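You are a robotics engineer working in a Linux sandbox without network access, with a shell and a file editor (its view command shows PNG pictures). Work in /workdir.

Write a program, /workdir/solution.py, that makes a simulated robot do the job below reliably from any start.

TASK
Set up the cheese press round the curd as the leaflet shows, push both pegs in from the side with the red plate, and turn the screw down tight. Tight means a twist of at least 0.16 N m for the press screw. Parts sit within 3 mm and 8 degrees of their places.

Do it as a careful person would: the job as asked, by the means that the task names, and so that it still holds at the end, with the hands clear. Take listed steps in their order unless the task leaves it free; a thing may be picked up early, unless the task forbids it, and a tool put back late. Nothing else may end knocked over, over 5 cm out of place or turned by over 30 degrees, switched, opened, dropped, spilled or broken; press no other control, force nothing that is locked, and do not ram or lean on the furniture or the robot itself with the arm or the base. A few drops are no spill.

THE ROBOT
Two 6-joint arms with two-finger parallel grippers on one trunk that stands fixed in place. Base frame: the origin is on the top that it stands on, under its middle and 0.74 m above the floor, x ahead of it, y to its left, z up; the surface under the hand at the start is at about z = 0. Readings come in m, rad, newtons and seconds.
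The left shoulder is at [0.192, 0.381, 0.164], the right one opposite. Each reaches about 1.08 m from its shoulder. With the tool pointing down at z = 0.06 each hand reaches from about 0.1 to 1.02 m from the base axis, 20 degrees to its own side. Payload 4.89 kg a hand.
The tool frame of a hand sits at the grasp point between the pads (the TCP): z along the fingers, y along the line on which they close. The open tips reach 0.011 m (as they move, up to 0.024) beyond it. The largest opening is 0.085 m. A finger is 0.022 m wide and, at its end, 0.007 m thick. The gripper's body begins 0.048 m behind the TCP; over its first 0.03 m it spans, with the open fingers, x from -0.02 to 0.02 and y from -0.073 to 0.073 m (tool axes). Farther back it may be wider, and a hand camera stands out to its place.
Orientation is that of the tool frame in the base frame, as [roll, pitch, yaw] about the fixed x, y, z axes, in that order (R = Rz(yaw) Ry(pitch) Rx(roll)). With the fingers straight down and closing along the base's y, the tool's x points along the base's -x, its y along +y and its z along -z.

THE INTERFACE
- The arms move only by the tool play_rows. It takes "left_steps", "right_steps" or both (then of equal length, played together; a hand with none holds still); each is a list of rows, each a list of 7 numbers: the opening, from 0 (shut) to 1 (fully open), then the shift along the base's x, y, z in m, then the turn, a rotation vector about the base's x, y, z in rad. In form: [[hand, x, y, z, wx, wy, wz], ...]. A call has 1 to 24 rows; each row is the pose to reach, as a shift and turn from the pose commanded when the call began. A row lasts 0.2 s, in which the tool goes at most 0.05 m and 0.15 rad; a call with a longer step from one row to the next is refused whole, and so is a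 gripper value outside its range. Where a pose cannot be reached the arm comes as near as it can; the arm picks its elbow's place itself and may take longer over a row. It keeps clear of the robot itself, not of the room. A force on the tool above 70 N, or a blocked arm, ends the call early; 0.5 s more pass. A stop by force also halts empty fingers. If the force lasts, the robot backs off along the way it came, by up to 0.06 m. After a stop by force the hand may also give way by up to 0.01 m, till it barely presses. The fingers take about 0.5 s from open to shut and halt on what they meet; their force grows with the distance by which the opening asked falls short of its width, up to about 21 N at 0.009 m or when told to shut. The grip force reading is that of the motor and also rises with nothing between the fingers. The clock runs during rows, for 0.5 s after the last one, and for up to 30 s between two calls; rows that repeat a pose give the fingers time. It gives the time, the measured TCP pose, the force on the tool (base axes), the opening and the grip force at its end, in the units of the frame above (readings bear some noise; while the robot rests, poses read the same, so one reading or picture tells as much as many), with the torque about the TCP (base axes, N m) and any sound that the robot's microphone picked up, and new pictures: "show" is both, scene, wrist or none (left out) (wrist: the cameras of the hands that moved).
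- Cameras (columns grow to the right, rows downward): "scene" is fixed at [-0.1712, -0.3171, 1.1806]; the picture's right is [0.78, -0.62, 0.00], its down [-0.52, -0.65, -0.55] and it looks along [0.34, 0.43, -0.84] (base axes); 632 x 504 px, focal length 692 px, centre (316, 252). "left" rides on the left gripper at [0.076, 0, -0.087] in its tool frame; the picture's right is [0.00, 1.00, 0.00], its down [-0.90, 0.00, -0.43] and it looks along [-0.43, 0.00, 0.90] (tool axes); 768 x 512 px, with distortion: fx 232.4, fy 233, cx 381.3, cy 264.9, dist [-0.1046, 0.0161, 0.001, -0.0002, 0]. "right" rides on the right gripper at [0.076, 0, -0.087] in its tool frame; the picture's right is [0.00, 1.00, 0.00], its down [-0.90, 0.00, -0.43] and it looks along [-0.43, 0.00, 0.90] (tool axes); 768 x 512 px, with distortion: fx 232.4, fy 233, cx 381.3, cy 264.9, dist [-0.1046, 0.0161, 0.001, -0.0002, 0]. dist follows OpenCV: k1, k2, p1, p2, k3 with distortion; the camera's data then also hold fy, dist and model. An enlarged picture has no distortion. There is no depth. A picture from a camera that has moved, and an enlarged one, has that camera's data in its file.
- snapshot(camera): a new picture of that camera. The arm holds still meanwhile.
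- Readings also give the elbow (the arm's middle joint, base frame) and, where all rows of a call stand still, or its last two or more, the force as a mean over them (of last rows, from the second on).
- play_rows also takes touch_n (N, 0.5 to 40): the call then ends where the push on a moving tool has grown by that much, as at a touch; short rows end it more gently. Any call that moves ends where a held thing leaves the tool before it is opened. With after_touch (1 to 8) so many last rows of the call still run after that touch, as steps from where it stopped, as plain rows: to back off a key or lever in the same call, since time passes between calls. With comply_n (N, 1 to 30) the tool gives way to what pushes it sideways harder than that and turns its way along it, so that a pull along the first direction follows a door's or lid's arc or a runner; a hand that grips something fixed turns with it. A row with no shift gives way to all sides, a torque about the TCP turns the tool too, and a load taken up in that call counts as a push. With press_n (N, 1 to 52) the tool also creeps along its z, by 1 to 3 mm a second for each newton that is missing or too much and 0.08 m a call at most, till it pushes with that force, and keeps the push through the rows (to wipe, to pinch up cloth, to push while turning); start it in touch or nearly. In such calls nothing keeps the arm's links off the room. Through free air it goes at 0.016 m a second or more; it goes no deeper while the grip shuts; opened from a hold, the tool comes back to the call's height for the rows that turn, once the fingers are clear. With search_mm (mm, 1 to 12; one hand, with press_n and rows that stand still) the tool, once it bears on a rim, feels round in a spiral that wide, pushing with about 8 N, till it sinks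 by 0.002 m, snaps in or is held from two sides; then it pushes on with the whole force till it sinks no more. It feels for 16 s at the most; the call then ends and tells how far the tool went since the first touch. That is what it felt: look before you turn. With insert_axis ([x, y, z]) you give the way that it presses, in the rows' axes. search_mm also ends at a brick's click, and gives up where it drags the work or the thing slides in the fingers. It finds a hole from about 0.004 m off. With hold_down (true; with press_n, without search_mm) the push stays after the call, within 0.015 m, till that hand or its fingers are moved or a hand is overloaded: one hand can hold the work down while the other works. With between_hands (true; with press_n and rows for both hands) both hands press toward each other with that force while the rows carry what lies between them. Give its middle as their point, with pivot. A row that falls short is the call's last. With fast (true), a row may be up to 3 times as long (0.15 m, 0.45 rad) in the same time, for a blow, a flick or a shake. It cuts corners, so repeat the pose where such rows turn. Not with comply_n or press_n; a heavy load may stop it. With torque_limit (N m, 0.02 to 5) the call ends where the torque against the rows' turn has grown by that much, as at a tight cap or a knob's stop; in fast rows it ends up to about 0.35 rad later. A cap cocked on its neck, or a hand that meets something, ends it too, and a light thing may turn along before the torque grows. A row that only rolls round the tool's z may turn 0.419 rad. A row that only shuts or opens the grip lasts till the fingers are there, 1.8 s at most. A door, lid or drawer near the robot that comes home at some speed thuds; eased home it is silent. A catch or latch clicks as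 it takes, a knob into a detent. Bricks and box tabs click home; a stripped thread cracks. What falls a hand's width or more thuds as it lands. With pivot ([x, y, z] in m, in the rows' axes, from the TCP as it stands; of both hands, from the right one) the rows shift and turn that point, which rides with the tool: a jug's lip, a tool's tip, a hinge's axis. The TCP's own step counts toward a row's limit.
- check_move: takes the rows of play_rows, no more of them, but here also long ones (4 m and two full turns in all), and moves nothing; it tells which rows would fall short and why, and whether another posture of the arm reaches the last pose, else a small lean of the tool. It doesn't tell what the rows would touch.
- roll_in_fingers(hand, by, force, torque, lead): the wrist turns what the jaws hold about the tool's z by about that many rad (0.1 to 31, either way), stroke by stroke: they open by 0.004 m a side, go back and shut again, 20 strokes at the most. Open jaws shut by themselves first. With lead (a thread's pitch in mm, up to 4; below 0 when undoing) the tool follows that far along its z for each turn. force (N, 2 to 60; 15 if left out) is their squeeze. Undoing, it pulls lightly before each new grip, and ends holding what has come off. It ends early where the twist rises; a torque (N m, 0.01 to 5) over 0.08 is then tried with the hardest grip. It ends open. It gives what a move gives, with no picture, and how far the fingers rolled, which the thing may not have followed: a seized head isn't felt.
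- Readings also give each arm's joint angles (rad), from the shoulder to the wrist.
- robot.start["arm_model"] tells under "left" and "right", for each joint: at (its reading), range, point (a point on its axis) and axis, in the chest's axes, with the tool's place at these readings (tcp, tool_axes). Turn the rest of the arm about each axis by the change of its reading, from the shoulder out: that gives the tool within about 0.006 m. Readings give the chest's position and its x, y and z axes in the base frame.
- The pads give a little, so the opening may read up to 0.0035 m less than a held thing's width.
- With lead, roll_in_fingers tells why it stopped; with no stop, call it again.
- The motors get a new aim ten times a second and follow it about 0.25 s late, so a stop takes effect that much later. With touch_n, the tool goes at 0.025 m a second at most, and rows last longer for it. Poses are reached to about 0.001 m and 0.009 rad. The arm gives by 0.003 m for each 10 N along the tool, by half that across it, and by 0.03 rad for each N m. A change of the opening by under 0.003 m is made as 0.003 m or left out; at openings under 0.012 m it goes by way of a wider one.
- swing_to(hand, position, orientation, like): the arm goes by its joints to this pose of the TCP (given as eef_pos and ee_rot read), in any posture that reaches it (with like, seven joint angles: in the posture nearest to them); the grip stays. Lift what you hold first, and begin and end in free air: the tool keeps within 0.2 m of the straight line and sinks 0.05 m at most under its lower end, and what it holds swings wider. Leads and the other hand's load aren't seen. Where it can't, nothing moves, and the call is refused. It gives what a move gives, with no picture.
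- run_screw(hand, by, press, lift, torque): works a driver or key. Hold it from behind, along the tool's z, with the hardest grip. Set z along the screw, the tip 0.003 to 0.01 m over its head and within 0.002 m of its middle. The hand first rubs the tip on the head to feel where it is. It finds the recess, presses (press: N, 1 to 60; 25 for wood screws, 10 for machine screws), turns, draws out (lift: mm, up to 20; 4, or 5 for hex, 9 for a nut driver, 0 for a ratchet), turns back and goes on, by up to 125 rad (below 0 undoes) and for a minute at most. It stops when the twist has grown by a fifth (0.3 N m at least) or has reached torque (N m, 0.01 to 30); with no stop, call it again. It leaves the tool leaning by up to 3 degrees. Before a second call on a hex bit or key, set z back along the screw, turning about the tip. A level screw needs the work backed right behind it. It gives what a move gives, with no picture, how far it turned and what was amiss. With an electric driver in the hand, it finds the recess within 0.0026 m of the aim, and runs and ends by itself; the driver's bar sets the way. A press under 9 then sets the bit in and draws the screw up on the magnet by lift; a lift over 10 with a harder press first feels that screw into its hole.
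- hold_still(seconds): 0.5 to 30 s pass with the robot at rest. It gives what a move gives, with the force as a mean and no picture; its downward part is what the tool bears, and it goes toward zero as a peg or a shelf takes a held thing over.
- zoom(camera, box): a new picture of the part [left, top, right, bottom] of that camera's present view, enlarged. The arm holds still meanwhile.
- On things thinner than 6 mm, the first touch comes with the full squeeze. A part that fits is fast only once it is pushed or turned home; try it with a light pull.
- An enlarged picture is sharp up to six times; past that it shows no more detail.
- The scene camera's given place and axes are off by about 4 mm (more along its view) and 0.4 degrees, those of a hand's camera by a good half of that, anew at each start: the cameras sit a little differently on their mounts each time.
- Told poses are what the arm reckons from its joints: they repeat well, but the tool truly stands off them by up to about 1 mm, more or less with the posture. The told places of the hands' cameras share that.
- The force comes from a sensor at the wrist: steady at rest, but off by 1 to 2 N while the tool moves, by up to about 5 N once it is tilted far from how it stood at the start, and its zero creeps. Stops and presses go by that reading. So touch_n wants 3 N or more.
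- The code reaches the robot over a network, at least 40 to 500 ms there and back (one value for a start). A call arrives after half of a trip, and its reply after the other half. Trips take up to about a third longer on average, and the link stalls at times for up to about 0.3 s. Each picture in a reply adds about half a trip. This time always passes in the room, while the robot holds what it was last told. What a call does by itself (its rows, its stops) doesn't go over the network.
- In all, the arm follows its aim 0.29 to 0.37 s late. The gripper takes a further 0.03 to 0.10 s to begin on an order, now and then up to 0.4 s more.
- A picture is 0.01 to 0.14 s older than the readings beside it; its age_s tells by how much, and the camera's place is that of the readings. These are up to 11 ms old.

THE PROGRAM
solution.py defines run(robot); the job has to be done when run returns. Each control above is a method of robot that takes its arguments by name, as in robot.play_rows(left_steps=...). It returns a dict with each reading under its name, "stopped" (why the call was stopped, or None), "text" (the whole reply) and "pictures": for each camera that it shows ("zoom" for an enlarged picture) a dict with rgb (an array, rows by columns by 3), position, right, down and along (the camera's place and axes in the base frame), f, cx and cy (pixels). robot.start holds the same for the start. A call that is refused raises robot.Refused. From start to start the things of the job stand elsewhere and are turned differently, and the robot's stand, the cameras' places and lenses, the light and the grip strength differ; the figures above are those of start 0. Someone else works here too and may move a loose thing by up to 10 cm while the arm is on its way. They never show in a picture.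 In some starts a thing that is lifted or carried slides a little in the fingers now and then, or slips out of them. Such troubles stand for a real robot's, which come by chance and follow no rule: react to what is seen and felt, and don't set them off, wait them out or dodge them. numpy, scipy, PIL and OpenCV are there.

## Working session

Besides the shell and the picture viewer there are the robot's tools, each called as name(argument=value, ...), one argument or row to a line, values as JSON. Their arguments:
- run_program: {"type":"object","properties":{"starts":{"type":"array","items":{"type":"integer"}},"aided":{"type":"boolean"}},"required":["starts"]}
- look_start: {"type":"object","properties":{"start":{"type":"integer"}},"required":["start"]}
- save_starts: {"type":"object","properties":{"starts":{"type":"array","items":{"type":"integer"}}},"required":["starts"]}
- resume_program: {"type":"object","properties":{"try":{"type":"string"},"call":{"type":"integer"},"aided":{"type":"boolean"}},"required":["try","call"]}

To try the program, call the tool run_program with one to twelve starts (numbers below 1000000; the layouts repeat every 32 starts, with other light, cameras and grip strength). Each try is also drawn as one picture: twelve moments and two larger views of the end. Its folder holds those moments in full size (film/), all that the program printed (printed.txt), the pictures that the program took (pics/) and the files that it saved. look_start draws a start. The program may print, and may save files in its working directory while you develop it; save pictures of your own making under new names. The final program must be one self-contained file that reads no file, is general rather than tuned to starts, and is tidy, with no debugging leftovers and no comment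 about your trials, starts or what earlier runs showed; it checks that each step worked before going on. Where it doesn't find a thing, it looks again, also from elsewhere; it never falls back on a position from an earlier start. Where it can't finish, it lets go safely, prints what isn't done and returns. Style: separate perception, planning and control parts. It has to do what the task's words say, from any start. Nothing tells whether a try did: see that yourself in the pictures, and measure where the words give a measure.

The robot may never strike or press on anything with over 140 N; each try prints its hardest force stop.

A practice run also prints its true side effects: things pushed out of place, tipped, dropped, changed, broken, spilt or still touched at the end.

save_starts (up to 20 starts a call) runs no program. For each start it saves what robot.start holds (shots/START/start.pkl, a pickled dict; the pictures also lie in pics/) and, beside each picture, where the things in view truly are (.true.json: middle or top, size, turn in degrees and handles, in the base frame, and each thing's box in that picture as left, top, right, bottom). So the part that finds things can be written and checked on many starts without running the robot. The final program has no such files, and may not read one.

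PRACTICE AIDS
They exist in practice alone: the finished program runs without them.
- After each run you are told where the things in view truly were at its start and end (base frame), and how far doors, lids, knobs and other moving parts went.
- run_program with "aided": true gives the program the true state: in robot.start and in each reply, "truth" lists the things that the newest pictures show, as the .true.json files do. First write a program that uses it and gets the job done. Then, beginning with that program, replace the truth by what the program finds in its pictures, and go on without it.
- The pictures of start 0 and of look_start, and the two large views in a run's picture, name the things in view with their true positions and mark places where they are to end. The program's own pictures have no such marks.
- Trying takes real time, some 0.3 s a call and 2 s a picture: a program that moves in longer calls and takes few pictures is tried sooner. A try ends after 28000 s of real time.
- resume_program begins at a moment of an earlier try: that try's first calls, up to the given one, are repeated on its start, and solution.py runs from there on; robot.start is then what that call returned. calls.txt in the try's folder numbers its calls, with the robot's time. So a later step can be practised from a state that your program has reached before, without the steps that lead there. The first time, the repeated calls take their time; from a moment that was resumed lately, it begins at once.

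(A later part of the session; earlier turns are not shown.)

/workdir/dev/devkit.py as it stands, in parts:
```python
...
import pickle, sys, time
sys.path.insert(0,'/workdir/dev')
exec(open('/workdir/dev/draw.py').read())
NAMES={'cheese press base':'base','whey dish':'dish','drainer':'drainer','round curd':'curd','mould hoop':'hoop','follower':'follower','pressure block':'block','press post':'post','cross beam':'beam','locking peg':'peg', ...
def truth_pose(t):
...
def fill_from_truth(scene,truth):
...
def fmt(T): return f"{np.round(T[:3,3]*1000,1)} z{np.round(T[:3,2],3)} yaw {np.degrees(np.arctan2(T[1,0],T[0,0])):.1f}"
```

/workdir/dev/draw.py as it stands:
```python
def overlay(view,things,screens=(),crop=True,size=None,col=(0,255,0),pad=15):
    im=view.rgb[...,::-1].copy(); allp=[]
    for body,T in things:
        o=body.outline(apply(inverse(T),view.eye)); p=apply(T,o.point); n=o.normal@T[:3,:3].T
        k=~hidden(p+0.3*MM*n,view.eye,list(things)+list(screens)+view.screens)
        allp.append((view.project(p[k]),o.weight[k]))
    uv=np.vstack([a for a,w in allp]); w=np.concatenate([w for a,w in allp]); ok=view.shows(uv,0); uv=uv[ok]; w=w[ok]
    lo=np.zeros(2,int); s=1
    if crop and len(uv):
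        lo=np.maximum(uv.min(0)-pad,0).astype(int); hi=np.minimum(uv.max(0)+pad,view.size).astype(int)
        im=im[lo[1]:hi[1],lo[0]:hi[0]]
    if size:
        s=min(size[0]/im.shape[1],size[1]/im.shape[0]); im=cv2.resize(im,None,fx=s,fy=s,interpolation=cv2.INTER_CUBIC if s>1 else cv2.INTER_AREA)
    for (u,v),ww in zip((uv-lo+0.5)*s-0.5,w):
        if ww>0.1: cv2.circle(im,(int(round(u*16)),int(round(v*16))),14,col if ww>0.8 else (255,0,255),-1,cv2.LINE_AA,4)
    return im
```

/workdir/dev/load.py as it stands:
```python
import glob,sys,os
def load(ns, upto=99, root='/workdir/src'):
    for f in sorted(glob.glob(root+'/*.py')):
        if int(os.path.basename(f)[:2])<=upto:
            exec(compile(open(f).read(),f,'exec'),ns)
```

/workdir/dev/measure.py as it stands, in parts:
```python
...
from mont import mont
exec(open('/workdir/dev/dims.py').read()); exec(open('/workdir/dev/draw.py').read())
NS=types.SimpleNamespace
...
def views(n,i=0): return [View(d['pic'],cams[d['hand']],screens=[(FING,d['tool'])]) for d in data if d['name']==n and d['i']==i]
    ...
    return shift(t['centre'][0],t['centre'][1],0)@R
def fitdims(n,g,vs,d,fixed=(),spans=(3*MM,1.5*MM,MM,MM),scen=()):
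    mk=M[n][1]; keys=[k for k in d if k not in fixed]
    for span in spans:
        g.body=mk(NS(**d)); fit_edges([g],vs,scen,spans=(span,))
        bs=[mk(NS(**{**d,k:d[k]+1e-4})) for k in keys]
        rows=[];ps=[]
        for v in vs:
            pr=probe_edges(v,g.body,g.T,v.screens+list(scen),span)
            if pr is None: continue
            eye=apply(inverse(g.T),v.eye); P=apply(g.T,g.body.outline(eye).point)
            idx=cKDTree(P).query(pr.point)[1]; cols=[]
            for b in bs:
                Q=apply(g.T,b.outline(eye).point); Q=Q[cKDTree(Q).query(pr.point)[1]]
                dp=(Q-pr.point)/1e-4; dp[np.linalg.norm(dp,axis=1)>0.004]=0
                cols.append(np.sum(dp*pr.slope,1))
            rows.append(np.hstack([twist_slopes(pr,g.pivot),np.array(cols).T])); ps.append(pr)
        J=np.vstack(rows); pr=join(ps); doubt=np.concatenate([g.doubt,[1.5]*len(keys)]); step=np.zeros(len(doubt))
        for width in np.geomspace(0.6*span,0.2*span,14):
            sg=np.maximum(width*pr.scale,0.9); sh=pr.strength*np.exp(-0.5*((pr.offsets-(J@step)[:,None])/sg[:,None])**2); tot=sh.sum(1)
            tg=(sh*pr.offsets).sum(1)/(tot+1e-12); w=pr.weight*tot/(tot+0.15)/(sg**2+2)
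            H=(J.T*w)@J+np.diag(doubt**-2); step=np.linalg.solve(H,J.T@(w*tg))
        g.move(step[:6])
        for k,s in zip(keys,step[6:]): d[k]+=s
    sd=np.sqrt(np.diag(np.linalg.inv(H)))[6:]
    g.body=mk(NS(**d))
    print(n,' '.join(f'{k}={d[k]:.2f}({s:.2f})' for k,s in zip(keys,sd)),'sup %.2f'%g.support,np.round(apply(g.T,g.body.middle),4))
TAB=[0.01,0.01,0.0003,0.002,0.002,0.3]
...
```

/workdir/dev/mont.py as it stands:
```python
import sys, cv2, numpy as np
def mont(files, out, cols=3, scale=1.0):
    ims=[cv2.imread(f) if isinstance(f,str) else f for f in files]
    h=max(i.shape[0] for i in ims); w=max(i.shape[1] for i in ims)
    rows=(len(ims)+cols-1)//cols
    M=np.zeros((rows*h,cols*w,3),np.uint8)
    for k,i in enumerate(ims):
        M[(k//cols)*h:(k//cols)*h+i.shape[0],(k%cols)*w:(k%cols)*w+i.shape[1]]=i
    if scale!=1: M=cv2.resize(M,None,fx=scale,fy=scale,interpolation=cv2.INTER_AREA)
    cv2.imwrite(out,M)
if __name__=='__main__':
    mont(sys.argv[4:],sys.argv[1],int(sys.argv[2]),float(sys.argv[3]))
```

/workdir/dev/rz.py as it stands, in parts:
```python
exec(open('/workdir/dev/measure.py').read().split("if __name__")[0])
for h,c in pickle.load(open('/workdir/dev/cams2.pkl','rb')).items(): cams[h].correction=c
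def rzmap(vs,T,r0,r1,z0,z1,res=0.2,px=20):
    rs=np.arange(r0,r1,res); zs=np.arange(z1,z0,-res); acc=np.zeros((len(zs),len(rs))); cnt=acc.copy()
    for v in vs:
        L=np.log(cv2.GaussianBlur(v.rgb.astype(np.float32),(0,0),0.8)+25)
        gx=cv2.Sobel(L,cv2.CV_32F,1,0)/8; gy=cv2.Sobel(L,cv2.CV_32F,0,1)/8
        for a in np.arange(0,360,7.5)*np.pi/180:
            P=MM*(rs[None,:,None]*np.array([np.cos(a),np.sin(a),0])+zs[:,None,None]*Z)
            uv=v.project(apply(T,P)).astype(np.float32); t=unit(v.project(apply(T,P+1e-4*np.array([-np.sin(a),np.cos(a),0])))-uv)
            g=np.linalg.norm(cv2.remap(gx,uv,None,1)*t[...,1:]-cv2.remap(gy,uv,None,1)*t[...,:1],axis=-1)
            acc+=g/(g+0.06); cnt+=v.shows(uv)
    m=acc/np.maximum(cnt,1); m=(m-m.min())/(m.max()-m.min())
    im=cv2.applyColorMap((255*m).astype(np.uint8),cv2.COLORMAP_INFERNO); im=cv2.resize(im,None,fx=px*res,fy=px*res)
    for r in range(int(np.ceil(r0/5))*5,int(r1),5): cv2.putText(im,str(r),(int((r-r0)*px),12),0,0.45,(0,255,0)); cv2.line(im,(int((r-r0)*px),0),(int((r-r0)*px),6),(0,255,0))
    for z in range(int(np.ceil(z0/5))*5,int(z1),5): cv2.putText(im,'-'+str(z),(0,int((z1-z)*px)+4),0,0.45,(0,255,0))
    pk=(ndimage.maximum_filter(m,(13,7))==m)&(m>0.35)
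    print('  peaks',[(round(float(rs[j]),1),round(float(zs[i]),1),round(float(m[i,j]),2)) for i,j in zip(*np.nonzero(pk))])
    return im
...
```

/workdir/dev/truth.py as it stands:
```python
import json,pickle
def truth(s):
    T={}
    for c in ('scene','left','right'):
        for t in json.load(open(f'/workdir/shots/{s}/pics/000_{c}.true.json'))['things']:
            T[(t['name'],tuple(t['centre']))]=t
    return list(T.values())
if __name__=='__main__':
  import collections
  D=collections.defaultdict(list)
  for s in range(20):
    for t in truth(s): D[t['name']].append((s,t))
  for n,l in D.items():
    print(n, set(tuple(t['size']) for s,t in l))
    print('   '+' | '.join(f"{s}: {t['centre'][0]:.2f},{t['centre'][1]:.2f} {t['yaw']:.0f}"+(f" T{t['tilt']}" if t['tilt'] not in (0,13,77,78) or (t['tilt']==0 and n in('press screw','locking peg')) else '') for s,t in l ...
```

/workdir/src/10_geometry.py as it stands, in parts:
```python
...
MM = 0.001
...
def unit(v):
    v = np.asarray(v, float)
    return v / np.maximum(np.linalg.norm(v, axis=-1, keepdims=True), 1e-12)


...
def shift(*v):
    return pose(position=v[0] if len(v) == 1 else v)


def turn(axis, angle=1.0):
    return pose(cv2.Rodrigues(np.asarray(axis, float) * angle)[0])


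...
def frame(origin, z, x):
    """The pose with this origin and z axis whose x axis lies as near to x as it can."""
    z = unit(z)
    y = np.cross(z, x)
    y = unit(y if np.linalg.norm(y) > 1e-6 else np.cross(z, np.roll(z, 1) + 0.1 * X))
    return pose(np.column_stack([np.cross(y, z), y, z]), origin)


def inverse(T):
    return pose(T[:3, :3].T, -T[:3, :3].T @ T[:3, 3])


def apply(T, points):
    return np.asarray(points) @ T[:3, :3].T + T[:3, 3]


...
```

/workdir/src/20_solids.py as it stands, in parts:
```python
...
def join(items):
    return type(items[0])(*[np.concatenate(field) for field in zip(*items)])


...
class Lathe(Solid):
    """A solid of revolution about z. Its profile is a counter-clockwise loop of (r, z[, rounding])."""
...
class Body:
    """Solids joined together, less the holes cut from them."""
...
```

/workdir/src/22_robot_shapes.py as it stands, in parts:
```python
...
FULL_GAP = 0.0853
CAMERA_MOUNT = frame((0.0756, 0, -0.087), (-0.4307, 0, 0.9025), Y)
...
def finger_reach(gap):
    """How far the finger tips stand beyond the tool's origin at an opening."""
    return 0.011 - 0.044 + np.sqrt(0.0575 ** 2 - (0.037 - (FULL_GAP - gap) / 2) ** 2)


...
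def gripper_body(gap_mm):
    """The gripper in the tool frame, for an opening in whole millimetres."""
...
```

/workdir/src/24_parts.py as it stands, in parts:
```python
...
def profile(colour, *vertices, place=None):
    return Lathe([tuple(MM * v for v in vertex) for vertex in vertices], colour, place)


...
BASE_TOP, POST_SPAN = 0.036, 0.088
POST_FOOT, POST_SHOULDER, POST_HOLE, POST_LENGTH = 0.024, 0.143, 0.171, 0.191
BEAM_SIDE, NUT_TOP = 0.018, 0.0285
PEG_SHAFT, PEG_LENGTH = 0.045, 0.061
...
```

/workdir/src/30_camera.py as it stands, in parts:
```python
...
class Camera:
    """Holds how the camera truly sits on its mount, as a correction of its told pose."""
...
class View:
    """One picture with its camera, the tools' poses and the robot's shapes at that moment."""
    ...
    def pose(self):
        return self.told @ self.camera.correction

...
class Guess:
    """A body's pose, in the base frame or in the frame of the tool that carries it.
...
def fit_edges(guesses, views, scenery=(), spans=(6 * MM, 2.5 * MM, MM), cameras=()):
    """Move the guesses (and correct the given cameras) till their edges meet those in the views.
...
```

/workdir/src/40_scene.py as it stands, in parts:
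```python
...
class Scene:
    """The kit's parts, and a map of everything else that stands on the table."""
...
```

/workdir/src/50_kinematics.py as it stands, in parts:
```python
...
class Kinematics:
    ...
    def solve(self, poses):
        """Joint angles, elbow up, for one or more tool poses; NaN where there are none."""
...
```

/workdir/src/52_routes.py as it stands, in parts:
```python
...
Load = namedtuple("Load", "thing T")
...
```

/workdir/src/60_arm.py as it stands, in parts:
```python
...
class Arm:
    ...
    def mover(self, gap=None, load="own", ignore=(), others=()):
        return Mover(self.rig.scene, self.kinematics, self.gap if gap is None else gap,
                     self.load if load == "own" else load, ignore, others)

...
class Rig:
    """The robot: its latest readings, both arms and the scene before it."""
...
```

```bash
cd /workdir && cat > dev/m7.py <<'EOF'
import sys,pickle,collections,time,types; sys.path.insert(0,'/workdir/dev')
from load import load; load(globals())
exec(open('/workdir/dev/devkit.py').read())
from mont import mont
exec(open('/workdir/dev/dims.py').read()); NS=types.SimpleNamespace
src=open('/workdir/dev/measure.py').read(); exec(src[src.index('def fitdims'):src.index("if __name__")])
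src=open('/workdir/dev/rz.py').read(); exec(src[src.index('def rzmap'):src.index("\nif __name__")])
D,truth,am=pickle.load(open('/workdir/runs/007_start18/views.pkl','rb'))
S=Scene([np.array([.06,.42,.164]),np.array([.06,-.42,.164])]); fill_from_truth(S,truth)
cam=Camera([2.5*MM]*3+[0.004]*3); cam.correction=pickle.load(open('/workdir/dev/cam18.pkl','rb'))
VS=collections.defaultdict(list)
for d in D:
    if d['name']!='grip': VS[d['name']].append(View(d['pic'],cam,{'left':d['tool']},[(gripper_body(85),d['tool'])] if d['name']!='fingers' else [],d['tool']@CAMERA_MOUNT))
def hcat(ims):
    H=max(i.shape[0] for i in ims); return np.hstack([np.pad(i,((0,H-i.shape[0]),(0,8),(0,0))) for i in ims])
EOF
cat > dev/t.py <<'EOF'
exec(open('/workdir/dev/m7.py').read())
ims=[]
for n,rr in (('dish',(30,62,-3,30)),('drainer',(20,42,-3,24)),('curd',(15,33,-4,42))):
    vs=VS[n]; g=Guess(S[n].body,S[n].T,TAB); fit_edges([g],vs)
    print(n,len(vs),fmt(g.T),fmt(S[n].T),round(g.support,2))
    ims.append(rzmap(vs,shift(*g.T[:2,3],0),*rr,px=18))
cv2.imwrite('/workdir/viz/a.png',hcat(ims))
EOF
time python dev/t.py
```

```text
dish 4 [249.6 317.8   1.5] z[ 0.001 -0.004  1.   ] yaw -95.9 [250. 318.   0.] z[0. 0. 1.] yaw -93.0 0.63
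  peaks [(35.6, 30.0, 0.46), (34.4, 27.8, 0.46), (36.2, 26.8, 0.46), (55.8, 24.6, 0.93), (58.0, 24.6, 0.98), (43.8, 24.4, 0.51), (36.8, 24.2, 0.47), (35.6, 21.4, 0.57), (59.0, 21.0, 0.7), (57.2, 20.2, 0.6), (45.0, 19.0, 0.49), (37.8, 18.6, 0.56), (36.2, 18.4, 0.5), (46.2, 13.8, 0.49), (61.6, 12.6, 0.53), (37.4, 11.6, 0.68), (59.8, 11.0, 0.53), (39.8, 8.6, 0.98), (42.0, 5.4, 0.51), (38.6, 4.6, 0.92), (48.4, 4.4, 1.0), (61.8, 4.0, 0.48), (40.8, 3.8, 0.71), (41.4, 0.4, 0.8), (49.6, 0.2, 0.63), (52.4, -1.2, 0.4), (50.0, -2.0, 0.62), (40.0, -2.4, 0.63), (53.6, -2.8, 0.4)]
drainer 5 [276.4 472.3   0.9] z[0.002 0.    1.   ] yaw -89.2 [277. 473.   0.] z[0. 0. 1.] yaw -88.0 0.92
  peaks [(33.6, 24.0, 0.38), (29.6, 23.0, 0.5), (22.6, 22.8, 0.36), (31.2, 21.0, 0.55), (30.4, 18.8, 0.48), (35.4, 18.8, 1.0), (38.0, 18.8, 0.96), (31.4, 18.2, 0.49), (34.2, 16.8, 0.89), (31.0, 15.2, 0.4), (36.8, 15.2, 0.44), (38.2, 14.8, 0.43), (32.0, 14.0, 0.41), (31.2, 13.2, 0.43), (33.4, 12.6, 0.46), (26.8, 10.0, 0.38), (28.6, 9.0, 0.35), (32.0, 8.8, 0.56), (40.0, 8.6, 0.38), (32.4, 6.8, 0.62), (25.2, 6.2, 0.42), (34.2, 5.8, 0.69), (27.6, 5.6, 0.39), (32.8, 2.8, 0.48), (34.2, 2.2, 0.44), (37.8, 1.0, 0.66), (34.4, 0.2, 0.44), (35.0, -2.0, 0.47), (39.6, -2.4, 0.38), (33.8, -2.8, 0.47)]
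curd 7 [343.2 601.6  -0. ] z[0. 0. 1.] yaw -58.1 [344. 603.   0.] z[0. 0. 1.] yaw -58.0 0.95
  peaks [(27.6, 34.6, 1.0), (28.2, 27.8, 0.37), (30.6, 11.6, 0.35), (31.4, 6.4, 0.37), (28.0, 3.4, 0.58)]
real	0m5.418s
user	0m5.022s
sys	0m0.439s
```

View /workdir/viz/a.png

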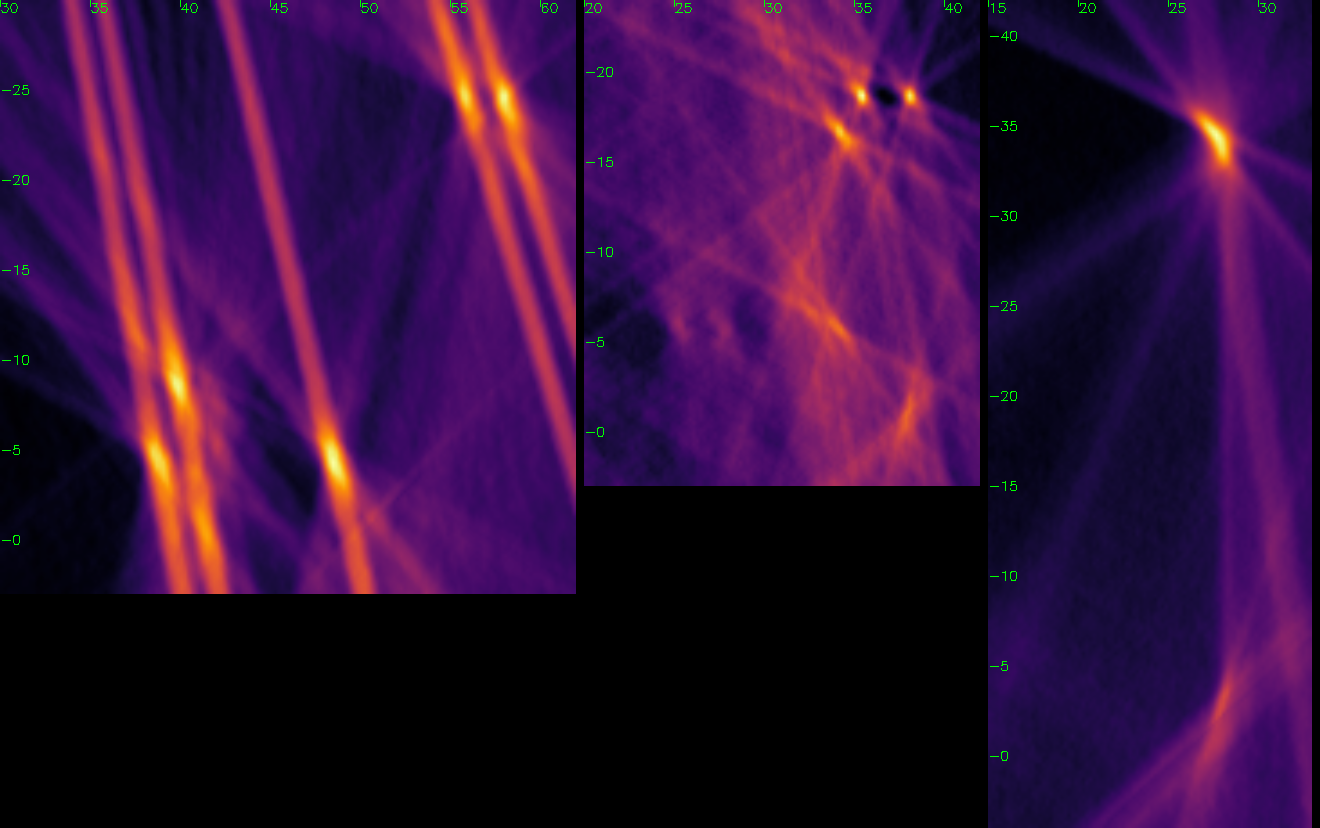

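```bash
cd /workdir && cat > dev/t.py <<'EOF'
exec(open('/workdir/dev/m7.py').read())
M['dish']=(dict(r0=50.3,r1=58,ri=55.8,rf=48.4,zf=3.8,ra=41.5,rb=41.2,rc=39.8,rd=38.6,rh=8,h=24),
  lambda d: Body([Lathe(mm((0,0),(d.r0,0),(d.r1,d.h),(d.ri,d.h),(d.rf,d.zf),(d.ra,d.zf),(d.rb,d.rh),(d.rc,d.rh),(d.rd,d.zf),(0,d.zf)))]))
M['drainer']=(dict(r0=38,r1=38,rc=35.4,ri=34.2,zc=16,zf=5,h=18),M['drainer'][1])
M['curd']=(dict(r=28,h=36,q=4),M['round curd'][1])
ims=[]
for n in ('dish','drainer','curd'):
    vs=VS[n]; d=dict(M[n][0]); g=Guess(M[n][1](NS(**d)),S[n].T,[.01,.01,.001,.002,.002,.3]); fit_edges([g],vs,spans=(3*MM,1.5*MM))
    fitdims(n,g,vs,d,fixed=('h',),spans=(1.5*MM,MM,MM,0.7*MM))
    ims+=[overlay(v,[(g.body,g.T)],size=(760,520)) for v in vs[1:3]]
mont(ims[:4],'/workdir/viz/a.png',2)
ims=[]
for v in VS['fingers']:
    im=overlay(v,[(gripper_body(85),v.tools['left'])],crop=False)
    ims.append(cv2.resize((255*(im/255.)**0.6).astype(np.uint8),None,fx=2,fy=2)[100:800])
mont(ims,'/workdir/viz/b.png',1)
EOF
time python dev/t.py
```

```text
dish r0=50.01(0.08) r1=57.98(0.03) ri=55.80(0.04) rf=48.63(0.04) zf=3.58(0.08) ra=42.06(0.05) rb=39.83(0.04) rc=39.84(0.04) rd=38.81(0.04) rh=7.84(0.08) sup 0.87 [0.2496 0.318  0.0125]
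drainer r0=37.73(0.03) r1=37.99(0.02) rc=35.32(0.03) ri=34.14(0.02) zc=15.95(0.06) zf=5.01(0.07) sup 0.92 [0.2765 0.4723 0.0098]
curd r=28.02(0.02) q=3.89(0.14) sup 0.98 [0.3432 0.6016 0.0182]
real	0m3.063s
user	0m2.709s
sys	0m0.404s
```

View /workdir/viz/a.png

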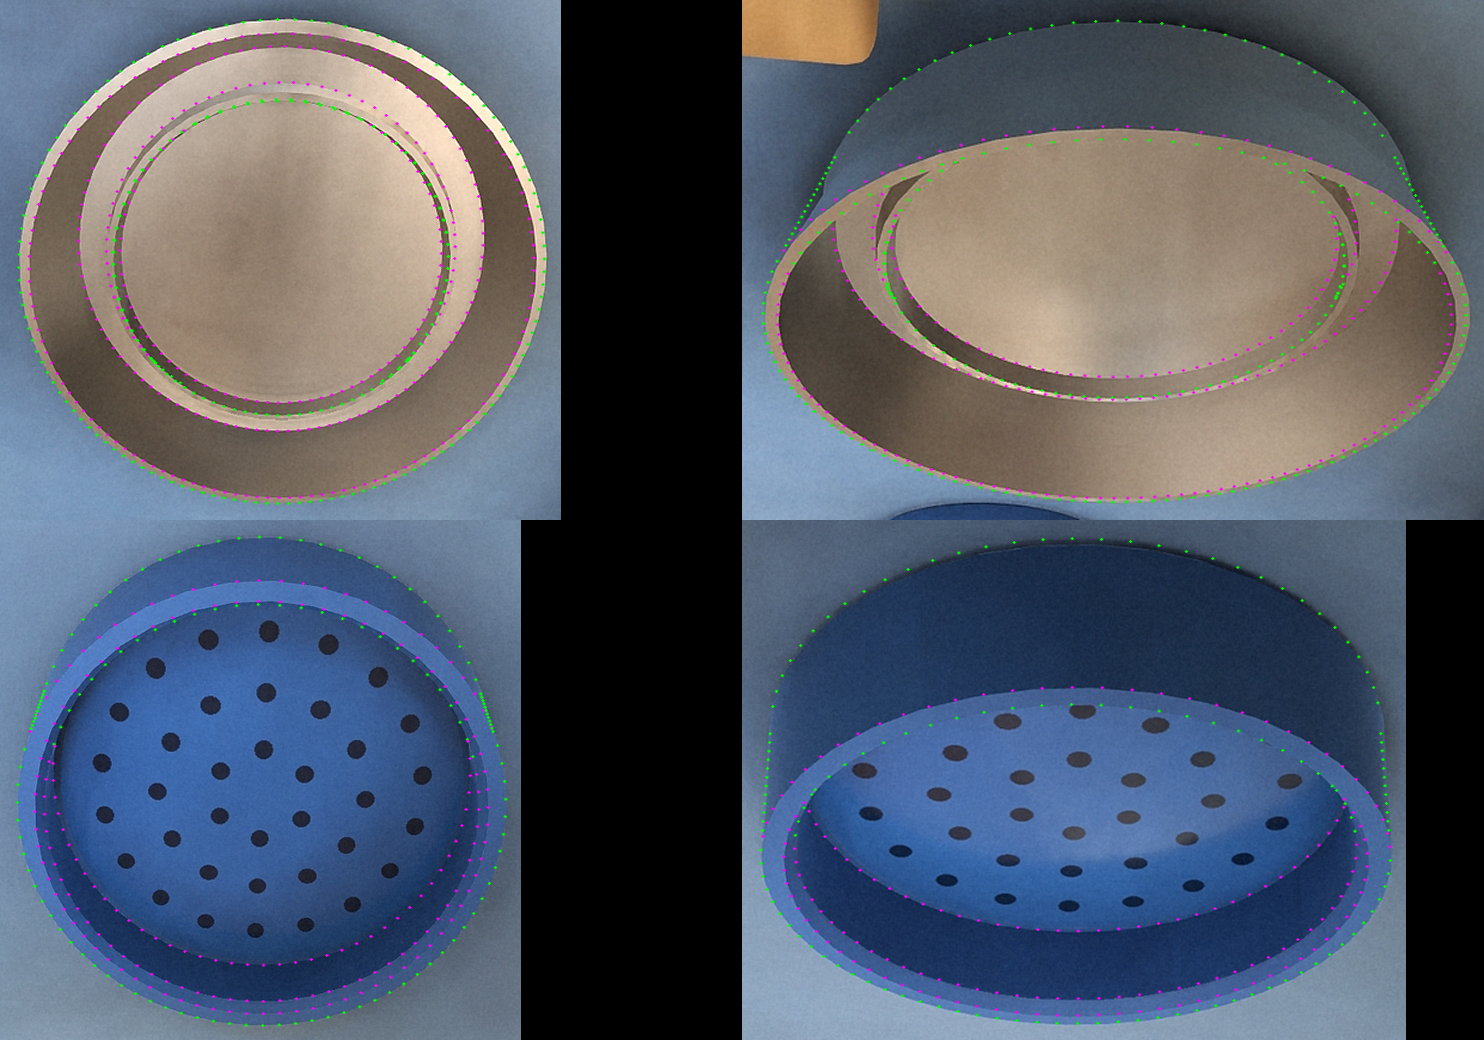

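View /workdir/viz/b.png

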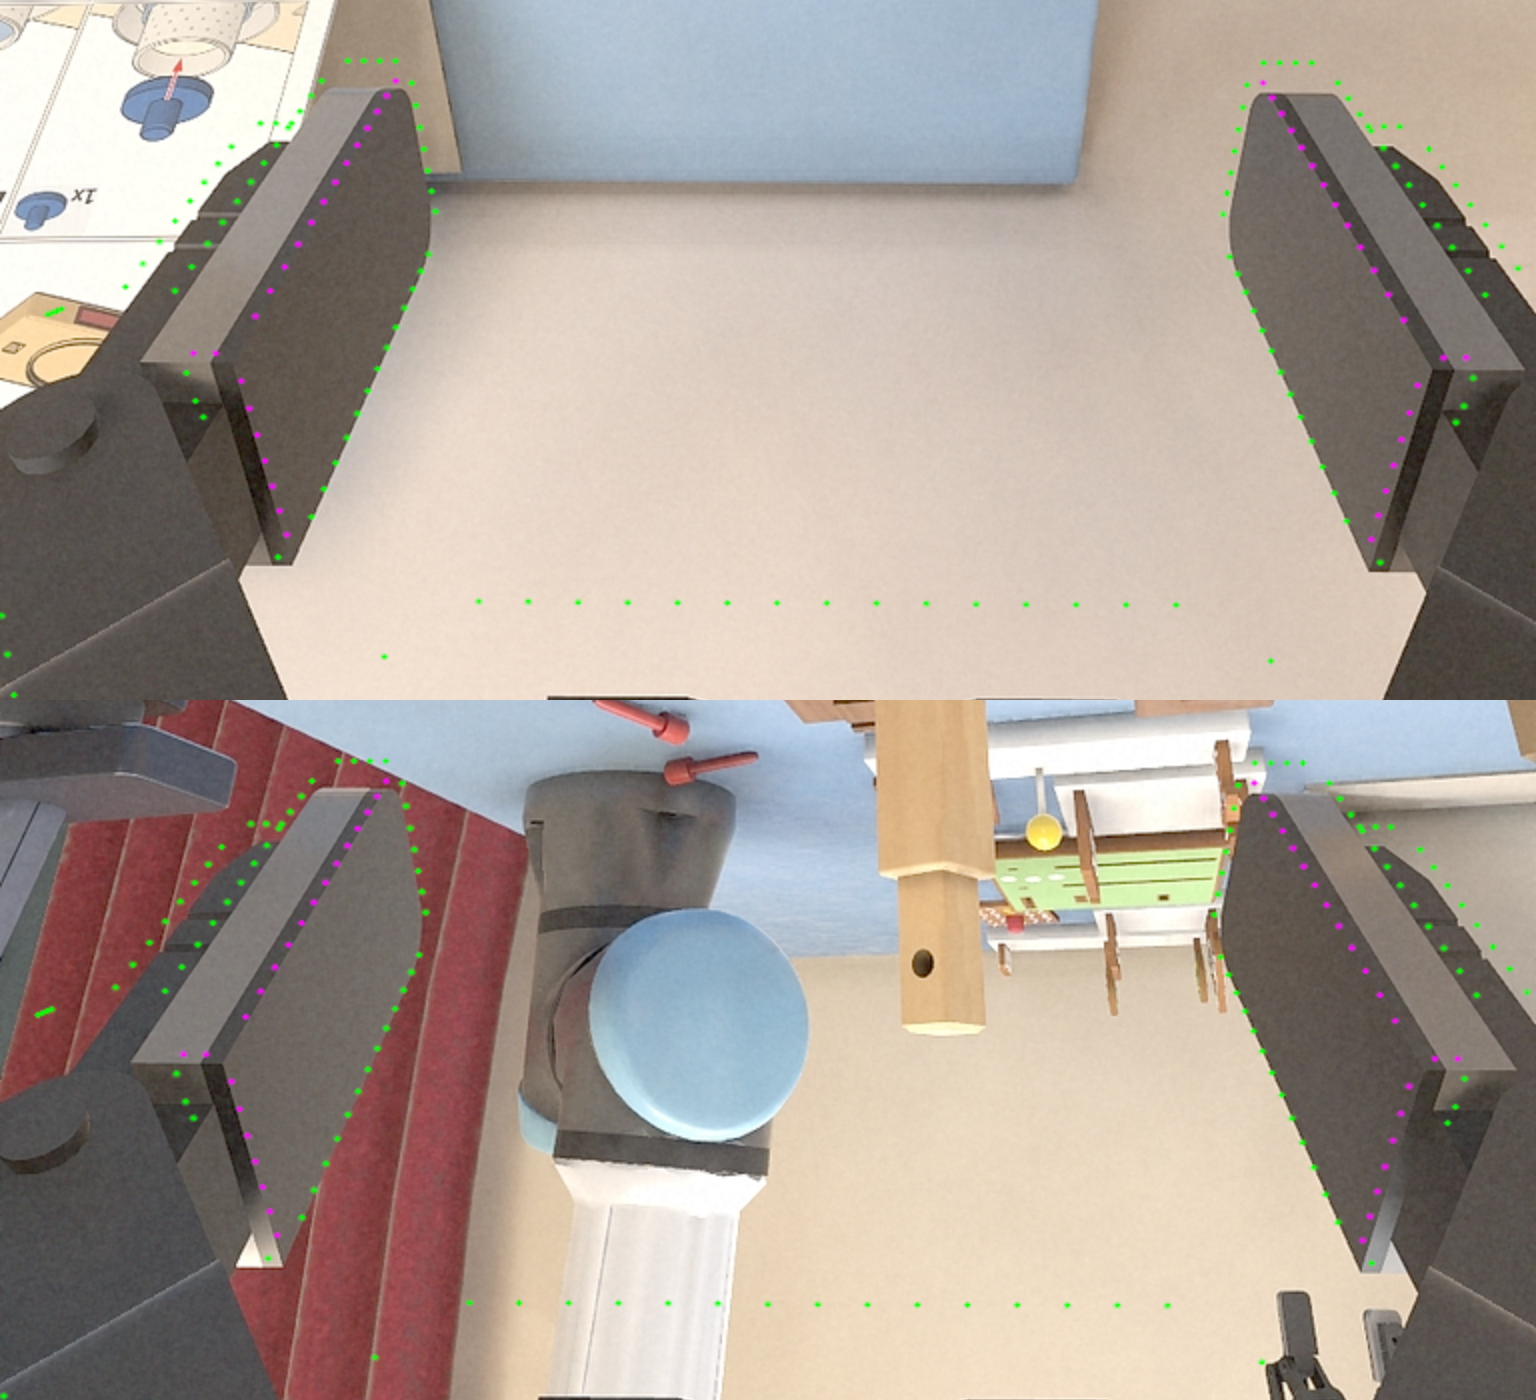

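```bash
cd /workdir && python - <<'EOF'
p='src/24_parts.py'; s=open(p).read()
import re
a=s.index('    "dish"'); b=s.index('    "hoop"')
s=s[:a]+'''    "dish": Body([profile("steel", (0, 0), (50, 0), (58, 24), (55.8, 24), (48.6, 3.8), (42, 3.8), (41.2, 7.9),
                          (39.8, 7.9), (38.8, 3.8), (0, 3.8))]),
    "drainer": Body([profile("blue", (0, 0), (38, 0), (38, 18), (35.3, 18), (34.1, 16), (34.1, 5), (0, 5))]),
    "curd": Body([profile("cream", (0, 0), (28, 0, 3.9), (28, 36, 3.9), (0, 36))]),
'''+s[b:]
open(p,'w').write(s)
EOF
python - <<'EOF'
import sys; sys.path.insert(0,'/workdir/dev')
from truth import truth
for s in range(20):
    T=truth(s)
    print(s,[(t['name'][:12],t['centre'],t['yaw'],t['tilt']) for t in T if t['name'] in('press screw','post holder')])
print([t for t in truth(0) if t['name'] in('press screw','round curd','whey dish','cheese press base')])
EOF
ls viz runs/002_start0/pics | head -50
```

```text
0 [('press screw', [0.516, 0.08, 0.016], 165.0, 77), ('post holder', [0.445, 0.06, 0.017], -90.0, 0)]
1 [('press screw', [0.358, -0.301, 0.016], 150.0, 77)]
2 [('press screw', [0.406, -0.338, 0.016], -146.0, 77), ('post holder', [0.445, -0.24, 0.017], -90.0, 0)]
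3 [('press screw', [0.248, 0.065, 0.016], -95.0, 77), ('post holder', [0.445, 0.06, 0.017], -90.0, 0)]
4 [('press screw', [0.355, -0.372, 0.016], -162.0, 78), ('post holder', [0.445, -0.24, 0.017], -90.0, 0)]
5 [('press screw', [0.568, -0.478, 0.016], -171.0, 77)]
6 [('press screw', [0.466, 0.089, 0.016], 72.0, 77), ('post holder', [0.445, -0.24, 0.017], -90.0, 0)]
7 [('press screw', [0.035, -0.177, 0.016], -81.0, 77), ('post holder', [0.445, -0.24, 0.017], -90.0, 0)]
8 [('press screw', [0.582, -0.382, 0.016], 144.0, 77)]
9 [('press screw', [0.391, -0.171, 0.016], -12.0, 77), ('post holder', [0.451, -0.233, 0.017], -83.0, 0)]
10 [('press screw', [0.347, -0.173, 0.016], 89.0, 77), ('post holder', [0.445, -0.24, 0.017], -90.0, 0)]
11 [('press screw', [0.245, -0.252, 0.016], 168.0, 77)]
12 [('press screw', [0.165, -0.184, 0.016], 5.0, 77)]
13 [('press screw', [0.467, 0.128, 0.016], 113.0, 77), ('post holder', [0.445, -0.14, 0.017], -90.0, 0)]
14 [('press screw', [0.293, -0.038, 0.016], -82.0, 77), ('post holder', [0.445, -0.04, 0.017], -90.0, 0)]
15 [('press screw', [0.219, -0.316, 0.016], -5.0, 77)]
16 [('press screw', [0.381, -0.181, 0.016], 176.0, 77), ('post holder', [0.445, -0.24, 0.017], -90.0, 0)]
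17 [('press screw', [0.407, -0.279, 0.044], -40.0, 0), ('post holder', [0.445, -0.34, 0.017], -90.0, 0)]
18 [('press screw', [0.458, 0.025, 0.016], -179.0, 77), ('post holder', [0.445, -0.14, 0.017], -90.0, 0)]
19 [('press screw', [0.353, -0.071, 0.016], 164.0, 77), ('post holder', [0.445, -0.04, 0.017], -90.0, 0)]
[{'name': 'cheese press base', 'centre': [0.361, 0.31, 0.021], 'size': [0.236, 0.136, 0.041], 'yaw': -93.0, 'tilt': 0, 'foot_top_z': [0.0, 0.041], 'box': [466, 63, 672, 201]}, {'name': 'whey dish', 'centre': [0.188, 0.529, 0.012], 'size': [0.114, 0.114, 0.024], 'yaw': 19.0, 'tilt': 0, 'foot_top_z': [0.0, 0.024], 'box': [727, -48, 851, 38]}, {'name': 'round curd', 'centre': [0.515, 0.611, 0.018], 'size': [0.056, 0.056, 0.036], 'yaw': -93.0, 'tilt': 0, 'foot_top_z': [0.0, 0.036], 'box': [659, 227, 712, 263]}, {'name': 'press screw', 'centre': [0.516, 0.08, 0.016], 'size': [0.052, 0.045, 0.088], 'yaw': 165.0, 'tilt': 77, 'foot_top_z': [-0.016, 0.048], 'box': [370, 229, 428, 265]}]
runs/002_start0/pics:
000_left.json
000_left.png
000_right.json
000_right.png
000_scene.json
000_scene.png
001_zoom.json
001_zoom.png
002_zoom.json
002_zoom.png
003_zoom.json
003_zoom.png
004_zoom.json
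004_zoom.png
005_zoom.json
005_zoom.png
006_zoom.json
006_zoom.png
007_zoom.json
007_zoom.png

viz:
a.png
b.png
c.png
m1.png
m2.png
m3.png
```

```bash
cd /workdir && cat > src/54_grasps.py <<'EOF'
# ======================================================================================
# Planning: grasps
# ======================================================================================

Grasp = namedtuple("Grasp", "T width gap opening cost")
Grasp.__doc__ = "The tool's pose in the part's frame, the width held, the open gap, the gap asked for, and a penalty."


def pinch(point, approach, closing, depth, width, play, opening=0.0, cost=0.0):
    """A grasp whose finger tips reach `depth` past `point`; lengths in millimetres."""
    origin = MM * np.asarray(point, float) + (depth * MM - finger_reach(width * MM)) * approach
    return Grasp(frame(origin, approach, np.cross(closing, approach)), width * MM,
                 min((width + 2 * play) * MM, FULL_GAP), opening * MM, cost)


def from_above(lowest, depth, width, play, tilts, closing=Y, offset=0.0, opening=0.0, cost=0.0):
    """Grasps across an upright part, leaning by the given degrees; the pads stay above `lowest`."""
    across = np.cross(closing, Z)
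    return [pinch(offset * across + (lowest + depth * np.cos(t) + 11 * abs(np.sin(t))) * Z,
                  np.sin(t) * across - np.cos(t) * Z, closing, depth, width, play, opening, cost + abs(t))
            for t in np.radians(tilts)]


def grasps_for(kind):
    if kind == "dish":
        wall = unit([0, 7.6, 22])
        return [pinch(np.array([0, 52.4, 11.5]) + 11 * abs(np.sin(t)) * wall, np.sin(t) * X - np.cos(t) * wall,
                      np.cross(wall, X), 0, 3, 7, cost=abs(t)) for t in np.radians([0, -15, 15])] + \
               [g._replace(T=g.T @ turn(Z, np.pi)) for g in [pinch([0, 52.4, 11.5], -wall, np.cross(wall, X), 0, 3, 7)]]
    if kind == "drainer":
        return from_above(8, 4, 76, 5, [0])
    if kind == "curd":
        return from_above(15.5, 8, 56, 12, [0, -20, 20], opening=54)
    if kind == "hoop":
        return from_above(24, 12, 66.8, 9, [0, -20, 20])
    if kind == "follower":
        return from_above(13, 8, 22, 10, [0, -20, 20])
    if kind == "block":
        return from_above(5, 8, 39.6, 10, [0, -20, 20])
    if kind == "post":
        return (from_above(153, 18, 20, 14, [0, -20, 20], closing=Y)
                + from_above(153, 18, 18, 14, [0, -20, 20], closing=X))
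    if kind == "beam":
        return from_above(4, 8, 36, 10, [0, -20, 20])
    if kind == "peg":
        return [pinch([0, 0, 57], Y, s * X, 5, 15.6, 8) for s in (-1, 1)]
    if kind == "screw":
        return [pinch([0, 0, 80], np.sin(t) * s * Y - np.cos(t) * Z, X * r, 8, 51, 10) for t in np.radians([45])
                for s in (1,) for r in (-1, 1)]


def symmetries(kind):
    """The turns about its own axis that leave a part the same."""
    count = {"base": 1, "post": 2, "beam": 2, "screw": 6}.get(kind, 24)
    return np.array([turn(Z, 2 * np.pi * k / count) for k in range(count)])


def slide(poses, directions, distances):
    """For each pose, the poses shifted along its direction by the distances."""
    moved = np.repeat(poses[:, None], len(distances), 1)
    moved[..., :3, 3] += np.asarray(distances)[:, None] * np.reshape(directions, (-1, 1, 3))
    return moved


def room_on(mover, lines):
    """The least room on each line of tool poses; negative also where a joint would have to jump."""
    q = mover.kinematics.solve(lines.reshape(-1, 4, 4)).reshape(*lines.shape[:2], 6)
    usable = np.abs(np.diff(q, axis=1, prepend=q[:, :1])).max((1, 2)) < 0.5
    room = np.full(len(lines), -1.0)
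    if usable.any():
        room[usable] = mover.room(q[usable].reshape(-1, 6)).reshape(-1, lines.shape[1]).min(1)
    return room


def strain(kinematics, tools):
    """A penalty for postures near the limits of the wrist's roll and the elbow's stretch."""
    q = kinematics.solve(tools)
    return np.nan_to_num(0.03 * np.abs(q[:, 5]) + 2 * np.maximum(np.abs(q[:, 5]) - 2.6, 0)
                         + np.maximum(0.7 - q[:, 2], 0), nan=9)


def crowding(room):
    return np.where(room < 0, np.inf, 1.5 * (1 - np.clip(room / 0.012, 0, 1)) ** 2)


STANDOFF = 0.075


def best_pick(arm, thing, grasp):
    """The cost of the best way for an arm to take a thing with a grasp, and the tool's pose for it."""
    tools = thing.T @ symmetries(thing.kind) @ grasp.T
    tools = tools[tools[:, 2, 2] < -0.35]
    if not len(tools):
        return np.inf, None
    room = room_on(arm.mover(grasp.gap, None, [thing]), slide(tools, -tools[:, :3, 2], np.linspace(0, STANDOFF, 7)))
    tools, room = tools[room >= 0], room[room >= 0]
    if not len(tools):
        return np.inf, None
    room = np.minimum(room, room_on(arm.mover(grasp.width, None, [thing]), tools[:, None]))
    loaded = arm.mover(grasp.width, Load(thing, inverse(grasp.T)))
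    room = np.minimum(room, room_on(loaded, slide(tools, Z, [0.03, 0.045, 0.06])) + 0.004)
    cost = crowding(room) + strain(arm.kinematics, tools) + 0.8 * (1 + tools[:, 2, 2])
    return cost.min(), tools[np.argmin(cost)]


Place = namedtuple("Place", "T way entry play")
Place.__doc__ = "A part's goal pose, the way it moves into it, from how far, and the room for opening the fingers."


def best_place(arm, load, width, place):
    """The cost of the best way to bring a load to its place, and its pose there."""
    goals = place.T @ symmetries(load.thing.kind)
    tools = goals @ inverse(load.T)
    goals, tools = goals[tools[:, 2, 2] < -0.3], tools[tools[:, 2, 2] < -0.3]
    if not len(tools):
        return np.inf, None
    room = room_on(arm.mover(width, None, [load.thing]), slide(tools, -place.way, np.linspace(0, place.entry, 6)))
    room = np.minimum(room, room_on(arm.mover(width, load), slide(tools, -place.way, [place.entry + 0.015])))
    opened = arm.mover(min(width + 2 * place.play, FULL_GAP), None, [load.thing])
    room = np.minimum(room, room_on(opened, slide(tools, -tools[:, :3, 2], np.linspace(0, STANDOFF, 6))))
    cost = crowding(room) + strain(arm.kinematics, tools) + 0.8 * (1 + tools[:, 2, 2])
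    return cost.min(), goals[np.argmin(cost)]


Transfer = namedtuple("Transfer", "cost arm grasp tool goal")


def plan_transfer(arms, thing, place):
    """The ways of taking a thing to its place, the best first."""
    found = []
    for arm, grasp in itertools.product(arms, grasps_for(thing.kind)):
        cost, tool = best_pick(arm, thing, grasp)
        if np.isfinite(cost):
            more, goal = best_place(arm, Load(thing, inverse(grasp.T)), grasp.width, place)
            if np.isfinite(more):
                far = np.linalg.norm((tool - goal)[:3, 3]) + np.linalg.norm(goal[:2, 3] - arm.kinematics.base[:2])
                found.append(Transfer(cost + more + grasp.cost + 0.3 * far, arm, grasp, tool, goal))
    return sorted(found, key=lambda transfer: transfer.cost)


def place_of(scene, thing):
    """Where a part belongs, going by the parts that it rests on."""
    base = scene["base"].T

    def on(name, height, entry, play=4 * MM):
        return Place(pose(base[:3, :3], apply(scene[name].T, height * MM * Z)), -Z, entry * MM, play)

    side = -1 if thing.name.endswith("1") else 1
    if thing.kind == "post":
        return Place(base @ shift(side * POST_SPAN, 0, BASE_TOP - POST_FOOT), -Z, 0.03, 8 * MM)
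    if thing.kind == "peg":
        hole = base @ shift(side * POST_SPAN, -BEAM_SIDE, BASE_TOP - POST_FOOT + POST_HOLE)
        return Place(hole @ turn(X, np.pi / 2) @ shift(-PEG_SHAFT * Z), base[:3, 1], 0.045, 4 * MM)
    return {"dish": lambda: on("base", 36, 12, 3 * MM), "drainer": lambda: on("dish", 3.8, 26, 1.6 * MM),
            "curd": lambda: on("drainer", 5, 22), "hoop": lambda: on("drainer", 5, 42),
            "follower": lambda: on("curd", 36, 22), "block": lambda: on("follower", 33, 8),
            "beam": lambda: on("base", 155, 54, 6 * MM), "screw": lambda: on("beam", 24, 12)}[thing.kind]()
EOF
cat > dev/offline.py <<'EOF'
import sys,pickle,collections,time,types; sys.path.insert(0,'/workdir/dev')
from load import load; load(globals())
exec(open('/workdir/dev/devkit.py').read())
from mont import mont
from truth import truth as truth_of
class FakeRobot:
    def __init__(self,s): self.start=pickle.load(open(f'/workdir/shots/{s}/start.pkl','rb'))
def rig_of(s):
    rig=Rig(FakeRobot(s)); fill_from_truth(rig.scene,truth_of(s)); return rig
ORDER=['dish','drainer','curd','hoop','follower','block','post 1','post 2','beam','peg 1','peg 2','screw']
EOF
cat > dev/t.py <<'EOF'
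exec(open('/workdir/dev/offline.py').read())
for s in range(20):
    rig=rig_of(s); S=rig.scene; line_=[]; t0=time.time()
    if S['base'].T is None: print(s,'no base'); continue
    for n in ORDER:
        t=S[n]; pl=place_of(S,t)
        if t.T is None: line_.append(n+':?')
        else:
            P=plan_transfer(rig.arms,t,pl)
            line_.append(f"{n}:"+(f"{P[0].arm.name[0]}{P[0].cost:.1f}" if P else 'XXXX'))
        t.T=pl.T
    print(s,' '.join(line_),'%.1f'%(time.time()-t0))
EOF
time python dev/t.py
```

```text
0 dish:l1.4 drainer:l1.9 curd:l1.4 hoop:l0.8 follower:r1.0 block:l0.9 post 1:l0.2 post 2:l0.2 beam:XXXX peg 1:l2.9 peg 2:l2.9 screw:l1.8 6.0
1 dish:l1.5 drainer:r2.0 curd:l1.4 hoop:l0.8 follower:l0.9 block:l1.0 post 1:r0.3 post 2:l0.3 beam:r1.1 peg 1:r2.9 peg 2:r2.9 screw:r0.7 7.1
2 dish:r1.5 drainer:l2.0 curd:r1.4 hoop:l0.8 follower:l0.9 block:r0.9 post 1:r0.3 post 2:r0.3 beam:r1.1 peg 1:r2.9 peg 2:l2.8 screw:XXXX 7.1
3 dish:l1.4 drainer:l1.9 curd:l1.4 hoop:l0.8 follower:r1.0 block:l0.9 post 1:l0.3 post 2:l0.2 beam:r1.2 peg 1:l2.9 peg 2:l2.8 screw:l0.6 5.5
4 dish:r1.5 drainer:r2.0 curd:l1.4 hoop:r0.9 follower:l0.9 block:l0.9 post 1:XXXX post 2:r0.3 beam:r1.5 peg 1:r3.0 peg 2:? screw:r0.7 6.4
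5 dish:r1.5 drainer:r2.0 curd:r1.4 hoop:r0.8 follower:r0.9 block:r0.9 post 1:r0.3 post 2:r0.3 beam:r1.2 peg 1:r2.9 peg 2:l3.2 screw:r0.7 7.9
6 dish:r1.5 drainer:r2.0 curd:l1.4 hoop:l0.8 follower:l1.0 block:l0.9 post 1:l0.3 post 2:r0.3 beam:l1.1 peg 1:l2.7 peg 2:r2.9 screw:XXXX 7.1
7 dish:l1.4 drainer:r2.0 curd:l1.4 hoop:l0.9 follower:l0.9 block:r1.0 post 1:l0.3 post 2:r0.2 beam:l1.1 peg 1:l2.8 peg 2:r2.9 screw:r0.7 7.8
8 dish:r1.4 drainer:r1.9 curd:l1.4 hoop:r0.9 follower:r0.9 block:l0.9 post 1:r0.3 post 2:r0.3 beam:XXXX peg 1:r2.9 peg 2:r2.8 screw:XXXX 8.0
9 dish:r1.5 drainer:r2.1 curd:l1.4 hoop:l0.8 follower:l0.9 block:r1.0 post 1:r0.3 post 2:XXXX beam:l1.1 peg 1:r2.8 peg 2:l2.9 screw:XXXX 8.3
10 dish:r1.5 drainer:r2.0 curd:l1.4 hoop:l0.8 follower:l1.2 block:l0.9 post 1:l0.3 post 2:r0.2 beam:XXXX peg 1:l2.9 peg 2:l2.9 screw:r1.1 8.1
11 dish:r1.5 drainer:r2.1 curd:r1.4 hoop:l0.8 follower:l0.9 block:l0.9 post 1:l0.3 post 2:r0.3 beam:l1.1 peg 1:l2.9 peg 2:? screw:r0.7 8.5
12 dish:r1.5 drainer:r2.0 curd:r1.4 hoop:r0.8 follower:l1.4 block:r0.9 post 1:l0.3 post 2:XXXX beam:r1.2 peg 1:r2.9 peg 2:r2.6 screw:l0.7 8.0
13 dish:l1.5 drainer:r2.0 curd:l1.4 hoop:l0.8 follower:l0.9 block:l0.9 post 1:l0.3 post 2:l0.3 beam:XXXX peg 1:r2.9 peg 2:r2.9 screw:XXXX 7.5
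14 dish:l1.4 drainer:l1.9 curd:l1.4 hoop:l0.8 follower:l0.8 block:l0.9 post 1:l0.2 post 2:l0.2 beam:l1.1 peg 1:l2.9 peg 2:l2.9 screw:l0.6 7.7
15 dish:r1.4 drainer:r1.9 curd:r1.4 hoop:r0.8 follower:l0.9 block:r0.9 post 1:l0.2 post 2:r0.2 beam:XXXX peg 1:XXXX peg 2:r2.8 screw:XXXX 8.9
16 dish:l1.4 drainer:r2.0 curd:l1.4 hoop:l0.8 follower:l0.9 block:l1.4 post 1:l0.2 post 2:XXXX beam:? peg 1:l2.9 peg 2:r2.8 screw:XXXX 8.2
17 dish:r1.4 drainer:r1.9 curd:r1.4 hoop:r0.9 follower:l0.9 block:r1.4 post 1:r0.4 post 2:r0.2 beam:r1.1 peg 1:r2.9 peg 2:l2.9 screw:r0.9 7.7
18 dish:l1.4 drainer:XXXX curd:l1.4 hoop:l0.8 follower:l0.9 block:l0.9 post 1:l0.2 post 2:l0.2 beam:l1.5 peg 1:l3.6 peg 2:XXXX screw:XXXX 7.5
19 dish:l1.4 drainer:XXXX curd:l1.4 hoop:l0.8 follower:l0.8 block:l0.9 post 1:l0.3 post 2:l0.3 beam:l1.1 peg 1:l2.9 peg 2:l2.8 screw:r2.0 7.6
real	2m51.692s
user	2m36.190s
sys	0m10.672s
```

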